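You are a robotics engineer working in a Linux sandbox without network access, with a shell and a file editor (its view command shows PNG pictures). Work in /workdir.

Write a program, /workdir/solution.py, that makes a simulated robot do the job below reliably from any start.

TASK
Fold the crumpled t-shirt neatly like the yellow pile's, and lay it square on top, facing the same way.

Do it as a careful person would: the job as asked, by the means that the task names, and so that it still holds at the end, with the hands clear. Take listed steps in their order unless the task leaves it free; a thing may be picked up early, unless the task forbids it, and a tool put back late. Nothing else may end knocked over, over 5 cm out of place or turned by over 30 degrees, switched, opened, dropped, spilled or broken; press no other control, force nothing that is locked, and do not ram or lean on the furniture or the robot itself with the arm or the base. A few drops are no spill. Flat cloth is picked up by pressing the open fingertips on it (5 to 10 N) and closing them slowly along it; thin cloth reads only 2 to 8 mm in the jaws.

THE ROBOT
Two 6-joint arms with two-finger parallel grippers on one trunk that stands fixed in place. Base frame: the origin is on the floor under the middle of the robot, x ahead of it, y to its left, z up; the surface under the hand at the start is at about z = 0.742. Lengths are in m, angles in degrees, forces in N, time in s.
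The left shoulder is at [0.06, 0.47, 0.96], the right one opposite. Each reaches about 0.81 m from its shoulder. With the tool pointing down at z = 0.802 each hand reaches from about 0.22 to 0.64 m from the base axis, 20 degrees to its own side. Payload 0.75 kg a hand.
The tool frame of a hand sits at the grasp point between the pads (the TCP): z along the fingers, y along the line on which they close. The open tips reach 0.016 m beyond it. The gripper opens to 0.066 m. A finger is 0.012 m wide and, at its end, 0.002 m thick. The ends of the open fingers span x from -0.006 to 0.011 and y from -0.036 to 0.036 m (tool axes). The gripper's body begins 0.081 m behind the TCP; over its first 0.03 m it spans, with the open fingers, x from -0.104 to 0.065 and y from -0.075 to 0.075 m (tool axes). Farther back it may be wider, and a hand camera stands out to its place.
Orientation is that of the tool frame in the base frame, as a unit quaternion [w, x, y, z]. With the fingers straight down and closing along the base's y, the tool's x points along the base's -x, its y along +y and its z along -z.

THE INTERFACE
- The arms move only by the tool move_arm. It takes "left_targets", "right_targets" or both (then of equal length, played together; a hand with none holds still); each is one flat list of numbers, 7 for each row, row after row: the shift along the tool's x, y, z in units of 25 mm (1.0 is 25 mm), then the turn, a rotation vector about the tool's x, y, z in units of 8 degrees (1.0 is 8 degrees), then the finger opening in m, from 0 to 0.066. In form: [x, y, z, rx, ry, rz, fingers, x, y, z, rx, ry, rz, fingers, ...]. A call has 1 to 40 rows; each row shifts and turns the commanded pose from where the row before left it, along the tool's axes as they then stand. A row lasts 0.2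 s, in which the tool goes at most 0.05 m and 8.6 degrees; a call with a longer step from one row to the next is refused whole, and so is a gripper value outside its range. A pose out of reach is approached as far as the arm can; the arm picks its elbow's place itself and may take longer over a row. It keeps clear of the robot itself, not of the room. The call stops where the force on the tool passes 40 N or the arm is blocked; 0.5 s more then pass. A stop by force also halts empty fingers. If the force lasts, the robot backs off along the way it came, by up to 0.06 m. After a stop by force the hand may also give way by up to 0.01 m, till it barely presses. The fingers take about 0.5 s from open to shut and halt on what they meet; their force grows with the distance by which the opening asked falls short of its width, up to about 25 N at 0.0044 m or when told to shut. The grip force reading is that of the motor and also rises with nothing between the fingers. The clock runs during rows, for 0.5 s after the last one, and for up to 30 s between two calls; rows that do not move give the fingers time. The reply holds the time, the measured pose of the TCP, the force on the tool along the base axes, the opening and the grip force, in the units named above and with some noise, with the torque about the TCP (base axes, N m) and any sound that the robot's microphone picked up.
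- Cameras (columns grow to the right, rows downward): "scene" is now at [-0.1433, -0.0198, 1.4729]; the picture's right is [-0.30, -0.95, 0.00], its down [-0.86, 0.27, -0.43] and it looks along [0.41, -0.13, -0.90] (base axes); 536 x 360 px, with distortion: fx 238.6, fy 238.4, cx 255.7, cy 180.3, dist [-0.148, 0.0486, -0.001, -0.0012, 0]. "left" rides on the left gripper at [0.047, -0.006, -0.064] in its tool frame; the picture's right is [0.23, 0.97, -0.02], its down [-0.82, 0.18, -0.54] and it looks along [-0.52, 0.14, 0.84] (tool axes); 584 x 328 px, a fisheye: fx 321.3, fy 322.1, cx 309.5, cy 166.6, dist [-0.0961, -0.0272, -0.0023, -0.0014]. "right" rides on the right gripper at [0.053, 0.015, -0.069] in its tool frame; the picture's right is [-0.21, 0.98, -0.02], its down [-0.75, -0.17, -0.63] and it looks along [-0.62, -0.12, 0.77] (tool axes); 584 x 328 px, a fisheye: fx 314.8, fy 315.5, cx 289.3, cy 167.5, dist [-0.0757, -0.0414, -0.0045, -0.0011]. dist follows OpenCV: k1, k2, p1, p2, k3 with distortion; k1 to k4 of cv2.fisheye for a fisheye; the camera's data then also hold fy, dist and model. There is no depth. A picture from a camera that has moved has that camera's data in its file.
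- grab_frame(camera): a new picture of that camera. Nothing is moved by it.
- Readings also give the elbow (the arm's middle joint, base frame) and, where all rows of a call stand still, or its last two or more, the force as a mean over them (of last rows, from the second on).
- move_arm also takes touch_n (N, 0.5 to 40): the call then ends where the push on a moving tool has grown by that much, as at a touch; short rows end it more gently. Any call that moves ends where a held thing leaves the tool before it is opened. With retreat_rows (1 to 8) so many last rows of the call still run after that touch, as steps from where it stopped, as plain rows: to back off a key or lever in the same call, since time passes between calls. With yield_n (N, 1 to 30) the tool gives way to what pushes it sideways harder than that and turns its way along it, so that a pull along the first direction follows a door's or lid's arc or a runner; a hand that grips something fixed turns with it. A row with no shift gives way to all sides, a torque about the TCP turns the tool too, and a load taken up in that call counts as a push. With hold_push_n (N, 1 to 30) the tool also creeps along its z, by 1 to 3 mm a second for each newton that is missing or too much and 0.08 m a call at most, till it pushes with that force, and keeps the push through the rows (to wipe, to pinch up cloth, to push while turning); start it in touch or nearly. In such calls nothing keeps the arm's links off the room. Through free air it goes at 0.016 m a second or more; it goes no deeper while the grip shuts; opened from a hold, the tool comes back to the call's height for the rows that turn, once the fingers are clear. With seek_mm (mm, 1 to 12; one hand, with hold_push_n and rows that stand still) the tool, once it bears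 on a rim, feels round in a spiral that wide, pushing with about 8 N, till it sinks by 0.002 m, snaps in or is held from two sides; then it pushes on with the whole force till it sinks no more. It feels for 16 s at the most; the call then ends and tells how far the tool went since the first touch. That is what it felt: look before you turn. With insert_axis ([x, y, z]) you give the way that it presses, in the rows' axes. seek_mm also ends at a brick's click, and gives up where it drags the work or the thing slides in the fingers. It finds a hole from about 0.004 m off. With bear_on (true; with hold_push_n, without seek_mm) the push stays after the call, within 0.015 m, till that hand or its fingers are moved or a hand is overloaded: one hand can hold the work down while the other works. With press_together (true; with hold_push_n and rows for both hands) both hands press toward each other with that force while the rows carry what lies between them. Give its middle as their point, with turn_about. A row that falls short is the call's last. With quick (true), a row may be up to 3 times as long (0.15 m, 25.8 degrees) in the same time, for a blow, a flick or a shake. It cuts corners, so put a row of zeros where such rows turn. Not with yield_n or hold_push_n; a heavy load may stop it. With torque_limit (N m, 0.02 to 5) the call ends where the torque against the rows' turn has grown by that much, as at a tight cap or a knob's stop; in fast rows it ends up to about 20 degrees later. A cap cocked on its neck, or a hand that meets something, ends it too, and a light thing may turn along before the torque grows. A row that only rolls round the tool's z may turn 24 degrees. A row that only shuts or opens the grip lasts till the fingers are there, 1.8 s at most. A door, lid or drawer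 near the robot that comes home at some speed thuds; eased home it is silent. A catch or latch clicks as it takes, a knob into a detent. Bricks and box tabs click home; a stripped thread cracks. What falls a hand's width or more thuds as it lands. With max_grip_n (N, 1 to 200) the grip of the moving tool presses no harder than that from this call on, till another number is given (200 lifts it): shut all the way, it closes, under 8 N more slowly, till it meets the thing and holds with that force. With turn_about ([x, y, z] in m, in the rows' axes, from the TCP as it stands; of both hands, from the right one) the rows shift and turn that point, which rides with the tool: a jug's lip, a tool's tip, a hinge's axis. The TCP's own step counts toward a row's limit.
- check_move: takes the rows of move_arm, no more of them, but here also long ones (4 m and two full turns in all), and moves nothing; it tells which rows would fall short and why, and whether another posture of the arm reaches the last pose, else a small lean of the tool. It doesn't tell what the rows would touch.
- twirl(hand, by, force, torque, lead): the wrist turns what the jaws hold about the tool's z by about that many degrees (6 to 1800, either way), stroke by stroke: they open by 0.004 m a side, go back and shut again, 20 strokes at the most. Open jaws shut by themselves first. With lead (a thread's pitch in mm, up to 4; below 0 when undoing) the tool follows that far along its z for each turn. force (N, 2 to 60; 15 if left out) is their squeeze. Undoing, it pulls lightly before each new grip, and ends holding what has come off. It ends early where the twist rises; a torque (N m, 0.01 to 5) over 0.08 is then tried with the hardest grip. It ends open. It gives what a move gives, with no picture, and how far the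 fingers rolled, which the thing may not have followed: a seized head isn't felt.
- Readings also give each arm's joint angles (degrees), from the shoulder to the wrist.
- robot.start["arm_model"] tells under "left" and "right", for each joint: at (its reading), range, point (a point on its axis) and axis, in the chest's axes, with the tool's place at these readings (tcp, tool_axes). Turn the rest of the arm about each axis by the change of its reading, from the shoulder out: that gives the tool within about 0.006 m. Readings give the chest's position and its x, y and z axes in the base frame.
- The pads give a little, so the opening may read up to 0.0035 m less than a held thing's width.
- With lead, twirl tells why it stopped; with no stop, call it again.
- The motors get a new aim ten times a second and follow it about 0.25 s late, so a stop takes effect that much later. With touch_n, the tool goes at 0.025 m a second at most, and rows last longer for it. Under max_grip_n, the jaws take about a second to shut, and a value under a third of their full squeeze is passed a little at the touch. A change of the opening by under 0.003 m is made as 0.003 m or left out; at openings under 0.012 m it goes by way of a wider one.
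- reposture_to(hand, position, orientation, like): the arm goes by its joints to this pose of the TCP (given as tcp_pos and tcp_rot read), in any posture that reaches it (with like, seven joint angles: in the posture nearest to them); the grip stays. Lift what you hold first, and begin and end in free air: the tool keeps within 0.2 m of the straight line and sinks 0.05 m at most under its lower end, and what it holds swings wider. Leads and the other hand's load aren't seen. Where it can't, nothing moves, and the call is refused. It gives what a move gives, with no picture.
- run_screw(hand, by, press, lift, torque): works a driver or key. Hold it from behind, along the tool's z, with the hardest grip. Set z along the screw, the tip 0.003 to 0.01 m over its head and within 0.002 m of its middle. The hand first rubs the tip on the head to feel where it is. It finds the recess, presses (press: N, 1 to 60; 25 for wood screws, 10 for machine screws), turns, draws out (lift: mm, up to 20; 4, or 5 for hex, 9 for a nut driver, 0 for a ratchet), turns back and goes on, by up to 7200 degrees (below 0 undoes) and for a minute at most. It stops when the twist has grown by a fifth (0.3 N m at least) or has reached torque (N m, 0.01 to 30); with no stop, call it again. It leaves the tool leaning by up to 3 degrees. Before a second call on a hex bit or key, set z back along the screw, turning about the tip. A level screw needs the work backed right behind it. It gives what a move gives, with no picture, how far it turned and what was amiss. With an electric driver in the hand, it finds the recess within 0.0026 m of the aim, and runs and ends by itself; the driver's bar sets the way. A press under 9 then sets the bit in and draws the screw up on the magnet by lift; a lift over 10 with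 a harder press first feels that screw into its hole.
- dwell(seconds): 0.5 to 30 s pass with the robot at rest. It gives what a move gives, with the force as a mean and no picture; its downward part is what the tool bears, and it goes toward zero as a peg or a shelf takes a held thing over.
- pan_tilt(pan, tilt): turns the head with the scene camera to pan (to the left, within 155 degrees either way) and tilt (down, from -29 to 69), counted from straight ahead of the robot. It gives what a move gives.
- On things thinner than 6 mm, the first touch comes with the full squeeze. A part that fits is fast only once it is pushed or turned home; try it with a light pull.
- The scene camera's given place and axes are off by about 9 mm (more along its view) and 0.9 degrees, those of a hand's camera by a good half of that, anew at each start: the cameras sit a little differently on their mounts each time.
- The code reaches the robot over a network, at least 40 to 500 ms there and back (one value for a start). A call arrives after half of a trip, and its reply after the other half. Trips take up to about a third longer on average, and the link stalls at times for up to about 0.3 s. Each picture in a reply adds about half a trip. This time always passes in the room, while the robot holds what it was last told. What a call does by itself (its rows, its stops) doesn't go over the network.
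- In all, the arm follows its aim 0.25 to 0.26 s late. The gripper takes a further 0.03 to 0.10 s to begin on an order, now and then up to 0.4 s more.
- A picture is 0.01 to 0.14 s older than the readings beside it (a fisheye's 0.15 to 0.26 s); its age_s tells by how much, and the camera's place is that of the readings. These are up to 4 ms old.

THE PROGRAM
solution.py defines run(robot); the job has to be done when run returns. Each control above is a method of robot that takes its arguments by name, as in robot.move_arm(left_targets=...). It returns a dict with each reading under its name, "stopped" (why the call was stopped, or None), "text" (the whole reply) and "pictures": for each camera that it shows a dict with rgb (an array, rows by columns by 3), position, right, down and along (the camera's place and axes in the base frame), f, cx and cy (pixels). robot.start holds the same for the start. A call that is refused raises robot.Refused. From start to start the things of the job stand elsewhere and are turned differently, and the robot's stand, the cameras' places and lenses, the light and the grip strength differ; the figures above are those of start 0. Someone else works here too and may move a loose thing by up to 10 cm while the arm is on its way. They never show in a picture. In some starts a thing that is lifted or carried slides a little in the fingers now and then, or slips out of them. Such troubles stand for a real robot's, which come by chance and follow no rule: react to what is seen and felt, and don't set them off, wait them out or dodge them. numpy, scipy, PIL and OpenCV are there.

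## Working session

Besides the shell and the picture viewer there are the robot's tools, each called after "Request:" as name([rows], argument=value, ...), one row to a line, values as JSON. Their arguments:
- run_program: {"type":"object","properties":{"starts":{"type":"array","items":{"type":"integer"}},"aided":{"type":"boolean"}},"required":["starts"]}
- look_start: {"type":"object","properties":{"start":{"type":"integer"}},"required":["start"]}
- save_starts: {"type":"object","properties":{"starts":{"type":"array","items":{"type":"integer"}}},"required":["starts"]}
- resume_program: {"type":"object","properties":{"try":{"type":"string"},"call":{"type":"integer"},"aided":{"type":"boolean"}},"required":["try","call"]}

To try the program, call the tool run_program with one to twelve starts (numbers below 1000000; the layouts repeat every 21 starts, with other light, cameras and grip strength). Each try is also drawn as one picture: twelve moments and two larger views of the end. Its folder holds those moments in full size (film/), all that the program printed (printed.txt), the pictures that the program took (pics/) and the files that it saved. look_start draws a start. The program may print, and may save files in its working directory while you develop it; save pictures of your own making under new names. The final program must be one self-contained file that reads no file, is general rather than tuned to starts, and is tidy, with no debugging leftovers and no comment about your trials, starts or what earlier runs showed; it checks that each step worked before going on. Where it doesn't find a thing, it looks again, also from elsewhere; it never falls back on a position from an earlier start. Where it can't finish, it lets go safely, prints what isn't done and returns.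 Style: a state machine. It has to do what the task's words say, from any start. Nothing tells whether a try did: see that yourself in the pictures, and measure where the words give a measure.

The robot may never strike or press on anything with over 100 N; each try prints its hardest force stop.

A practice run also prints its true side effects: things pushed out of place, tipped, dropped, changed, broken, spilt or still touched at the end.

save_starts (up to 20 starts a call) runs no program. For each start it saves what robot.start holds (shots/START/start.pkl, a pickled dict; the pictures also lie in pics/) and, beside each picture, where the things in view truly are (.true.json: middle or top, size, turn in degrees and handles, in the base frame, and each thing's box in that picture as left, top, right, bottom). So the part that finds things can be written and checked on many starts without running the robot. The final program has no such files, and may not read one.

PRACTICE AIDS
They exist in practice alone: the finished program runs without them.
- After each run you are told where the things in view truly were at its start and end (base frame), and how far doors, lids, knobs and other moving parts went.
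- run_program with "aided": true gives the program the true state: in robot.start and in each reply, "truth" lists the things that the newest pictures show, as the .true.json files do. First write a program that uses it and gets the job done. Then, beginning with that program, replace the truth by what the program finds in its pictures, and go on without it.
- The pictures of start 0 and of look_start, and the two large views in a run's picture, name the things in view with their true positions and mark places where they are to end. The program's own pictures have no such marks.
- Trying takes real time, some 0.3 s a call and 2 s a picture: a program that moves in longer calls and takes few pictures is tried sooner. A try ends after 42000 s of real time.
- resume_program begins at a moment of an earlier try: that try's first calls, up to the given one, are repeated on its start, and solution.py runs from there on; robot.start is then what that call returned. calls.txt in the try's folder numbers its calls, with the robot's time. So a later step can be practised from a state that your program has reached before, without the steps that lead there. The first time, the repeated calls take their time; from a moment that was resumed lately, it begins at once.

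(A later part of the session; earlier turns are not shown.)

View /workdir/m1.png

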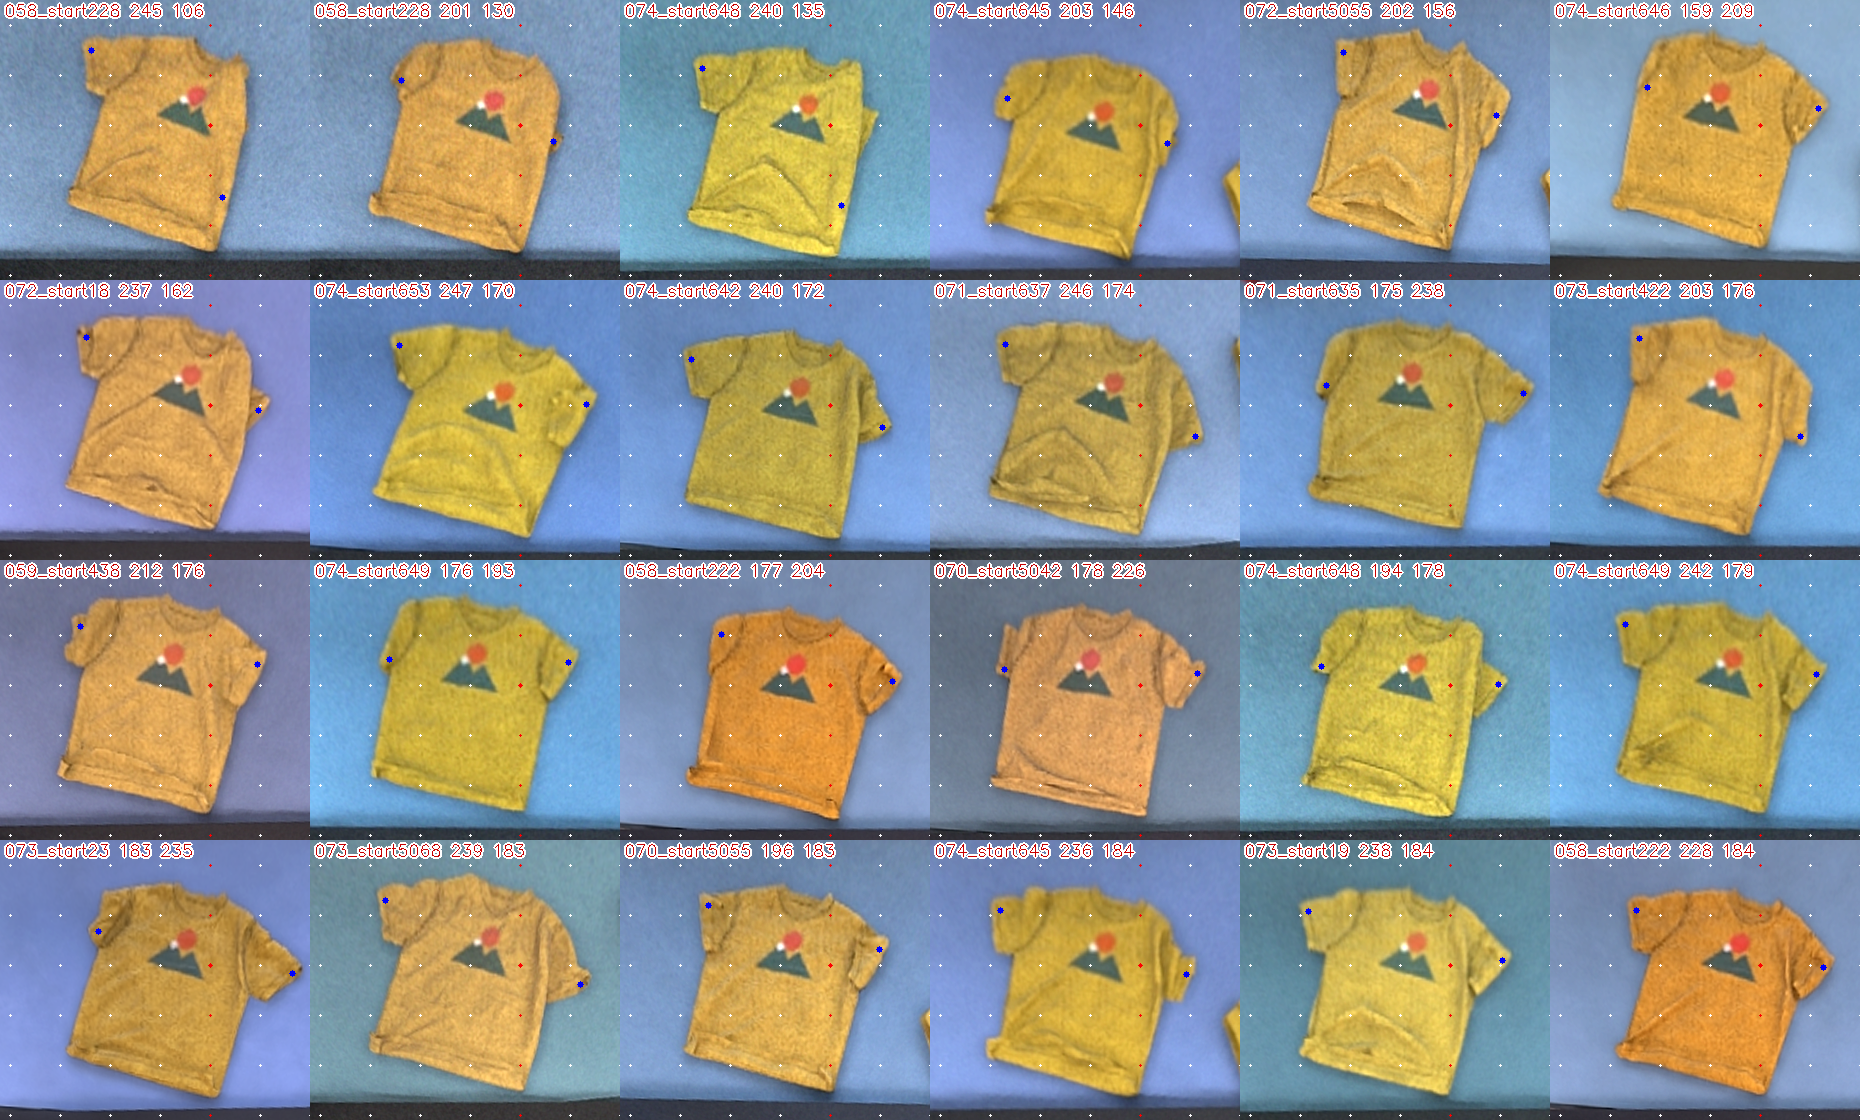

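```bash
cd /workdir && wc -l src/*.py solution.py
```

```text
    79 src/00_head.py
   185 src/10_arms.py
    72 src/20_camera.py
   277 src/30_cloth.py
    52 src/35_push.py
   250 src/40_bench.py
   362 src/50_job.py
  1277 solution.py
  2554 total
```

```bash
cd /workdir && cat src/00_head.py src/50_job.py
```

```text
"""Spread out a crumpled t-shirt, fold it and lay it square on the pile of folded ones."""
import collections
import contextlib
import itertools

import cv2
import numpy as np
from scipy import ndimage
from scipy.optimize import least_squares
from scipy.spatial.transform import Rotation

LEFT, RIGHT = HANDS = ("left", "right")
SIDE = {LEFT: 1, RIGHT: -1}
UP = np.array([0.0, 0.0, 1.0])


class Setback(Exception):
    """A step did not work: the job goes on from a fresh look at the table."""


class Lost(Setback):
    """Something is not seen: the job goes on with a look from elsewhere."""


class Failure(Exception):
    """The job can't be finished."""


def unit(v):
    return np.asarray(v, float) / (np.linalg.norm(v) + 1e-12)


def apart(a, b):
    """The distance of two places as seen from above."""
    return float(np.linalg.norm(np.subtract(a[:2], b[:2])))


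def heading(v):
    return float(np.degrees(np.arctan2(v[1], v[0])))


def direction(angle):
    return np.array([np.cos(np.radians(angle)), np.sin(np.radians(angle))])


def turn2(angle):
    c, s = direction(angle)
    return np.array([[c, -s], [s, c]])


def wrap(angle, period=360.0):
    return (angle + period / 2) % period - period / 2


def at(xy, z):
    return np.array([xy[0], xy[1], z], float)


class Frame:
    """A place on the table with a heading. Its own coordinates are: ahead, to the left."""

    def __init__(self, centre, facing):
        self.centre, self.facing = np.asarray(centre, float), float(facing)

    def place(self, points):
        return self.centre + np.asarray(points) @ turn2(self.facing).T

    def local(self, points):
        return (np.asarray(points) - self.centre) @ turn2(self.facing)

    def within(self, other, distance, angle):
        return apart(self.centre, other.centre) < distance and abs(wrap(self.facing - other.facing)) < angle


def across(left, right):
    """The frame between two places that has the first one to its left."""
    return Frame((left[:2] + right[:2]) / 2, wrap(heading(left - right) - 90))


# ---------------------------------------------------------------- the job

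# Ways of laying down cloth that hangs from both hands: (distance ahead of where the hands end, height).
DRAPE = [(0.361, 0.34), (0.285, 0.294), (0.171, 0.23), (0.076, 0.129), (0.0, 0.013)]
ZIGZAG = ([(0.20, 0.36, 0.0, 8), (-0.025, 0.39)],
          [(-0.01, 0.345), (0.08, 0.265, 0.0, 4), (0.226, 0.205, 0.024, 10)],
          [(0.156, 0.174, 0.011, 6), (0.104, 0.124, 0.003), (0.048, 0.077), (0.0, 0.07)])
DOUBLE_OVER = [(0.23, 0.265), (0.22, 0.225), (0.14, 0.14), (0.05, 0.06), (0.0, 0.022)]
LONG_DRAPE = [(0.425, 0.46), (0.42, 0.39), (0.23, 0.26), (0.11, 0.14), (0.025, 0.03), (0.0, 0.014)]

# Where the halved shirt is pinched, from its panel's right corner at the waist (toward the collar, to its left).
CREASE = {LEFT: np.array([0.018, -0.001]), RIGHT: np.array([0.146, 0.011])}
CREASE_PITCH, CREASE_OPENING = {LEFT: 0, RIGHT: -26}, 0.052
BOTH_HALVES = 0.0046                            # the least thickness of a pinch that holds them
GATHERED = np.array([0.0, 0.017])               # how much farther in a second pinch is set
GATHERED_SCALE = 0.95                           # of the zigzag, as less cloth hangs from such a pinch
SPREAD = {LEFT: np.array([0.003, 0.023]), RIGHT: np.array([0.003, 0.014])}  # of the cloth beyond the pinches as they open

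OPENING_PLACE = Frame((0.355, 0.16), -20)       # of the corners that the shirt is first spread by
HALVING_PLACE = Frame((0.398, 0.230), -70)      # of the halved shirt's waist
WORK_PLACE = Frame((0.377, -0.127), -12)        # of the pile while both hands have to reach it
DROP_PLACE = (0.40, 0.17)                       # of a shirt that has to be begun afresh
STAND_CLEARANCE = 0.205                         # nearer than this x, the grown pile could touch the robot's stand
OUT, BACK = "out", "back"                       # the ways of the pile, to its work place and home

HEAD_POSES = [(-5, 50), (-12, 55), (3, 46)]
FREE_YAW = {LEFT: -40.0, RIGHT: 45.0}
MOST_SWING = 75         # with the line between the hands turned farther, the arms would meet
MOST_STEPS, MOST_SURVEYS, MOST_PUSHES, MOST_FOLDS = 130, 7, 12, 3


class Job:
    """The state machine: each state is a method that does one step and returns the next state."""

    def __init__(self, robot):
        self.bench = Bench(robot)
        self.visits = collections.Counter()
        self.stretched = False  # whether the shirt has just been laid out between opposite corners
        self.spreads = 0        # how often in a row it has been laid out flat
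        self.halved = False     # whether it has been folded in half
        self.takes = 0          # how often its crease has been pinched since, each time gathering more cloth
        self.ridged = False     # whether it lies on the pile as the fingers left it
        self.folds = 0          # how often it has been laid on the pile
        self.grips = None       # where the next step takes the cloth
        self.crease = None      # where that is on the halved shirt, from its middle
        self.home = None        # where the pile belongs
        self.pile_away = False
        self.pushes = collections.Counter()     # how often in a row it has been pushed the same way

    def run(self):
        state = self.survey
        while state:
            self.visits[state.__name__] += 1
            try:
                if self.visits.total() > MOST_STEPS:
                    raise Failure("it took too many steps")
                state = state()
            except Setback as setback:
                print(f"{state.__name__}: {setback}")
                state = self.survey if isinstance(setback, Lost) else self.recover
            except Failure as failure:
                state = self.give_up(failure)

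    @property
    def free_y(self):
        """The table is free to the left of this line."""
        return float(np.clip(self.home.corners[:, 1].max(), -0.17, -0.10))

    def recover(self):
        self.bench.set_down()
        return self.assess if self.bench.cam and self.home else self.survey

    def give_up(self, reason):
        """Lets go, puts the pile back if it can, and tells what isn't done."""
        bench = self.bench
        with contextlib.suppress(Setback, Failure):
            bench.set_down()
            bench.look()
            while self.pile_away and bench.find_pile():
                self.return_pile()
        with contextlib.suppress(Setback):
            bench.let_go()
            bench.park(WARY)
        if not bench.load:
            print(f"Not done: the shirt does not lie folded on the pile ({reason}).")
        if self.pile_away:
            print(f"Not done: the pile is not back in its place ({reason}).")

    # Looking

    def survey(self):
        """Turns the head to a new place, calibrates its camera and finds the pile."""
        bench = self.bench
        if self.visits["survey"] > MOST_SURVEYS:
            raise Failure("the shirt and the pile were not found")
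        bench.set_down()
        pan, tilt = HEAD_POSES[(self.visits["survey"] - 1) % len(HEAD_POSES)]
        bench.calibrate(pan, tilt)
        if self.home:
            return self.assess
        bench.look()
        if not bench.find_pile():
            raise Lost("the pile is not in view")
        return self.feel_table

    def feel_table(self):
        """Feels how high the table is, at a bare place."""
        bench = self.bench
        shirt = bench.beside_pile()
        if shirt is None:
            raise Lost("the loose shirt is not in view")
        bare = np.array([(0.40, 0.36), (0.30, 0.40), (0.52, 0.38), (0.36, 0.05)])
        bench.table_z = bench.touch(LEFT, bare[np.maximum(shirt.depth(bare), -0.08).argmin()], 0.025, -0.025)
        bench.find_pile()
        self.home = bench.pile
        return self.assess

    def assess(self):
        """Looks at what the last step has left and chooses the next one."""
        bench, last_pile = self.bench, self.bench.pile
        bench.look()
        pile_shows = bench.find_pile()
        shirt = bench.beside_pile(0.013 if self.halved else 0.006)
        if bench.load and pile_shows:
            return self.return_pile
        if shirt is None and self.visits["fold_onto_pile"] and (not bench.load or self.visits["survey"] > 2):
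            bench.pile = last_pile
            return self.inspect
        if shirt is None:
            raise Lost("the loose shirt is not in view")
        state = pile_shows and self.halved and self.plan_side_folds(shirt)
        if not state and (self.pile_away or not pile_shows) and bench.pile.gap(shirt.outline).min() < 0.04:
            return self.clear_pile
        if not pile_shows:
            raise Lost("the pile is not in view")
        if not self.pile_away and not bench.pile.within(self.home, 0.025, 12):
            self.home = bench.pile
        if state:
            return state
        self.halved = False
        return self.return_pile if self.pile_away else self.plan_half_fold(shirt) or self.plan_unfolding(shirt)

    # Unfolding

    def plan_pair(self, shirt, left, right):
        """Chooses a grip for each hand at these places or close by. Tells whether both can be taken."""
        swing, self.grips = across(left, right).facing, {}
        if abs(swing) > MOST_SWING:
            return False
        for hand, place in zip(HANDS, (left, right)):
            grips = (self.bench.grip(hand, xy, FREE_YAW[hand] + swing) for xy in shirt.places_near(place))
            self.grips[hand] = next((grip for grip in grips if grip is not None), None)
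        return all(grip is not None for grip in self.grips.values()) and apart(*self.grips.values()) > 0.15

    def plan_unfolding(self, shirt):
        """Takes the hem or the cuffs if both hands can reach them, else one hand draws the shirt out."""
        bench, hem = self.bench, shirt.hem()
        stretched, self.stretched = self.stretched, False
        untried = [xy for xy in shirt.corners() if all(apart(xy, place) > 0.07 for place in bench.let_go_at)]
        pairs, state = [], self.spread_by_corners
        if hem and self.spreads < 4:
            # Taken by a far hem the shirt turns over, by a near one it keeps its face.
            pairs, state = [hem[::-1]] if shirt.flat and not shirt.sun else [hem[::-1], hem], self.spread_by_hem
        elif stretched and untried and not shirt.heaped:
            # Between a cuff and the opposite end of the hem the other cuff shows, nearer to the second of them.
            other = max(untried, key=lambda xy: sum(apart(xy, place) for place in bench.let_go_at))
            cuff = shirt.corner_near(max(bench.let_go_at, key=lambda place: apart(place, other)))
            pairs = [(cuff, other), (other, cuff)]
        elif shirt.heaped and self.visits["spread_by_corners"] < 3 and not self.visits["spread_by_hem"]:
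            pairs = [shirt.side_corners()]
        if any(self.plan_pair(shirt, *pair) for pair in pairs):
            return state
        places = ([shirt.right_cuff(hem)] if hem else []) + untried + [shirt.centre]
        for hand, state in ((LEFT, self.draw_out), (RIGHT, self.fetch)):
            for xy in itertools.chain.from_iterable(map(shirt.places_near, places)):
                self.grips = {hand: bench.grip(hand, xy)}
                if self.grips[hand] is not None:
                    return state
        raise Failure("the shirt lies out of reach")

    def lay_out(self, end, span, way, opening=0.04):
        self.bench.pinch(self.grips)
        self.bench.lay(end, span, way)
        self.bench.let_go(opening)
        return self.assess

    def spread_by_corners(self):
        """Lifts the shirt by a corner on each side, draws the two apart and lays it down."""
        return self.lay_out(OPENING_PLACE, 0.41, DRAPE)

    def spread_by_hem(self):
        """Hangs the shirt from both ends of its hem and lays it out flat, with the collar ahead."""
        self.spreads += 1
        return self.lay_out(Frame((0.295, self.free_y + 0.31), -15), 0.268, LONG_DRAPE)

    def fetch(self):
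        """Lifts the shirt with one hand and sets it down on the free part of the table."""
        bench, (hand,) = self.bench, self.grips
        self.halved = False
        bench.pinch(self.grips)
        lifted, yaw = changed(bench.arms.goal[hand], z=bench.table_z + 0.36), bearing(hand, DROP_PLACE)
        bench.carry({hand: [lifted, bench.over(DROP_PLACE, 0.42, yaw), bench.over(DROP_PLACE, 0.08, yaw)]})
        bench.let_go()
        return self.assess

    def draw_out(self):
        """Hangs the shirt from one corner and trails it along the table, so that the opposite corner lies farthest."""
        bench = self.bench
        self.spreads = 0
        bench.pinch(self.grips)
        lifted = changed(bench.arms.goal[LEFT], z=bench.table_z + 0.1)
        bench.carry({LEFT: [lifted, bench.over((0.44, self.free_y + 0.06), 0.52, -55)]}, speed=0.22)
        bench.carry({LEFT: [bench.over((0.44, self.free_y + 0.55), 0.04, -55)]}, speed=0.22)
        return self.stretch

    def stretch(self):
        """Takes the trailing corner as well and lays the shirt out between the two."""
        bench = self.bench
        bench.look()
        held, shirt = bench.arms.tip(LEFT)[:2], bench.beside_pile()
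        grip = shirt and bench.grip(RIGHT, shirt.far_end(held), FREE_YAW[RIGHT])
        if grip is None or apart(grip, held) < 0.2:
            raise Setback("the trailing corner can't be taken")
        self.grips = {RIGHT: grip}
        self.lay_out(OPENING_PLACE, apart(grip, held), DRAPE)
        self.stretched = True
        return self.assess

    # Folding

    def plan_half_fold(self, shirt):
        waist = shirt.waist(0.97 * self.bench.pile.size[0])
        if waist is None:
            return None
        pleated, hem = np.ptp(shirt.sun.local(shirt.outline)[:, 1]) < 0.95 * SLEEVE_SPAN, shirt.hem()
        if pleated and self.spreads < 2 and hem and self.plan_pair(shirt, *hem):
            return self.spread_by_hem
        facing = across(*waist).facing
        yaws = {LEFT: facing - 90, RIGHT: facing + 90}
        self.grips = {hand: self.bench.grip(hand, xy, yaws[hand], opening=BROAD_PINCH) for hand, xy in zip(HANDS, waist)}
        if abs(facing) < 50 and all(grip is not None and abs(grip[3] - yaws[hand]) < 32 for hand, grip in self.grips.items()):
            return self.fold_in_half

    def fold_in_half(self):
        """Lifts the shirt by its waist and lays it down with the collar's half on top."""
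        self.lay_out(HALVING_PLACE, apart(*self.grips.values()) + 0.008, DOUBLE_OVER, opening=0.03)
        self.halved, self.spreads, self.takes = True, 0, 0
        return self.assess

    def plan_side_folds(self, shirt):
        pile = self.bench.pile
        panel = shirt.halved(pile.size[1])
        if panel is None:
            return None
        self.crease = {hand: CREASE[hand] + min(self.takes, 1) * GATHERED - panel.size / 2 for hand in HANDS}
        self.grips = {hand: self.bench.grip(hand, panel.place(self.crease[hand]), panel.facing, CREASE_PITCH[hand], CREASE_OPENING)
                      for hand in HANDS}
        if all(grip is not None and abs(grip[3] - panel.facing) < 32 for grip in self.grips.values()):
            return self.take_crease if self.pile_arrived(OUT) else self.bring_pile

    def take_crease(self):
        """Pinches the halved shirt at both ends of its right crease. The third time, a thin pinch has to do."""
        bench = self.bench
        self.takes += 1
        bench.pinch(self.grips)
        if bench.arms.thickness(RIGHT) < BOTH_HALVES and self.takes < 3:
            bench.misses[RIGHT] += 1
            raise Setback("a pinch took the upper half only")
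        return self.fold_onto_pile

    def fold_onto_pile(self):
        """Lifts the shirt by that crease, so that its right side falls behind it, and lays it on the pile over its left side."""
        bench = self.bench
        self.halved, self.ridged = False, True
        end = across(*(bench.pile.place(self.crease[hand] + SPREAD[hand]) for hand in HANDS))
        scale = GATHERED_SCALE if self.takes > 1 else 1.0
        legs = [[(scale * ahead, scale * height, *rest) for ahead, height, *rest in leg] for leg in ZIGZAG]
        bench.lay(end, apart(*self.grips.values()) + 0.008, *legs, right_pitch=-8)
        bench.let_go(0.03)
        self.folds += 1
        return self.inspect

    def smooth(self):
        """Flattens the ridge that the pinches have left, by opening the fingers on it at three places."""
        bench, pile, path = self.bench, self.bench.pile, []
        for ahead in (0.27, -0.06, -0.38):
            low = bench.over(pile.place(pile.size * [ahead, -0.35]), PILE_HEIGHT + 0.016, pile.facing, 0, 0.013)
            opened = changed(low, xy=low[:2] + 0.006 * direction(pile.facing - 90), opening=0.035)
            path += [changed(low, z=low[2] + 0.055), low, low, low, opened, opened, changed(opened, z=low[2] + 0.055)]
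        bench.go({RIGHT: [changed(path[0], z=bench.table_z + 0.15)]}, **BRISK)
        bench.go({RIGHT: path}, leeway=0.02)
        return self.inspect

    def inspect(self):
        """Checks that the shirt lies square on the pile, before the pile goes back and after."""
        bench = self.bench
        bench.look()
        top, pile = bench.on_pile(), bench.pile
        disorder = bench.disorder(top)
        neat = disorder < 1
        if not neat and (self.folds < MOST_FOLDS or disorder == np.inf):
            print("inspect: the shirt does not lie square on the pile")
            return self.clear_pile
        room_to_spread = -pile.local(top.outline)[:, 1].min() < pile.size[1] / 2 + 0.005
        ridged, self.ridged = self.ridged, False
        if ridged and (room_to_spread or self.takes > 1):
            return self.smooth
        if self.pile_away:
            mark = top.mark() or pile
            bench.load = Frame(mark.local(pile.centre), pile.facing - mark.facing)
            return self.return_pile
        print("The shirt lies folded on the pile." if neat else "Not done: the shirt lies on the pile, but not square.")
        return None

    def clear_pile(self):
        """Chooses where to take the shirt off the pile, or away from it."""
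        bench, pile = self.bench, self.bench.pile
        bench.load = None
        shirt = bench.beside_pile()
        beside = [(xy, 0.0) for xy in sorted(shirt.corners() if shirt else [], key=pile.gap)[::-1] if pile.gap(xy) > 0.04]
        on_top = pile.place(0.05 * direction(120 * (self.visits["clear_pile"] - 1)))
        for (xy, height), hand in itertools.product(beside + [(on_top, PILE_HEIGHT + 0.006)], (RIGHT, LEFT)):
            grip = bench.grip(hand, xy, opening=CREASE_OPENING)
            if grip is not None:
                self.grips = {hand: changed(grip, z=grip[2] + height)}
                return self.fetch
        raise Failure("the shirt lies out of reach")

    # Moving the pile

    def pile_goal(self, way):
        facing = np.clip(self.bench.pile.facing, WORK_PLACE.facing - 3, WORK_PLACE.facing + 3)
        clearance = np.clip(STAND_CLEARANCE - self.home.corners[:, 0].min(), 0, 0.02)
        return Frame(self.home.centre + [clearance, 0], self.home.facing) if way == BACK else Frame(WORK_PLACE.centre, facing)

    def pile_arrived(self, way):
        """Whether the pile is near enough to its goal; after many pushes, less near will do."""
        slack = np.clip((self.pushes[way] + 1) / 4, 1, 2)
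        return self.bench.pile.within(self.pile_goal(way), slack * 0.015, slack * 8)

    def slide_pile(self, way):
        self.pile_away, self.pushes = True, collections.Counter({way: self.pushes[way] + 1})
        if self.pushes[way] > MOST_PUSHES:
            raise Failure("the pile doesn't go where it is pushed")
        self.bench.push_pile(next_push(self.bench.pile, self.pile_goal(way), WORK_PLACE.centre[1]))

    def bring_pile(self):
        """Slides the pile to where both hands reach it."""
        self.slide_pile(OUT)
        return self.assess if self.pile_arrived(OUT) else self.bring_pile

    def return_pile(self):
        """Slides the pile back to its place."""
        if not self.pile_arrived(BACK):
            self.slide_pile(BACK)
            return self.return_pile
        self.pile_away = False
        return self.inspect if self.bench.load else self.assess


def run(robot):
    Job(robot).run()
```

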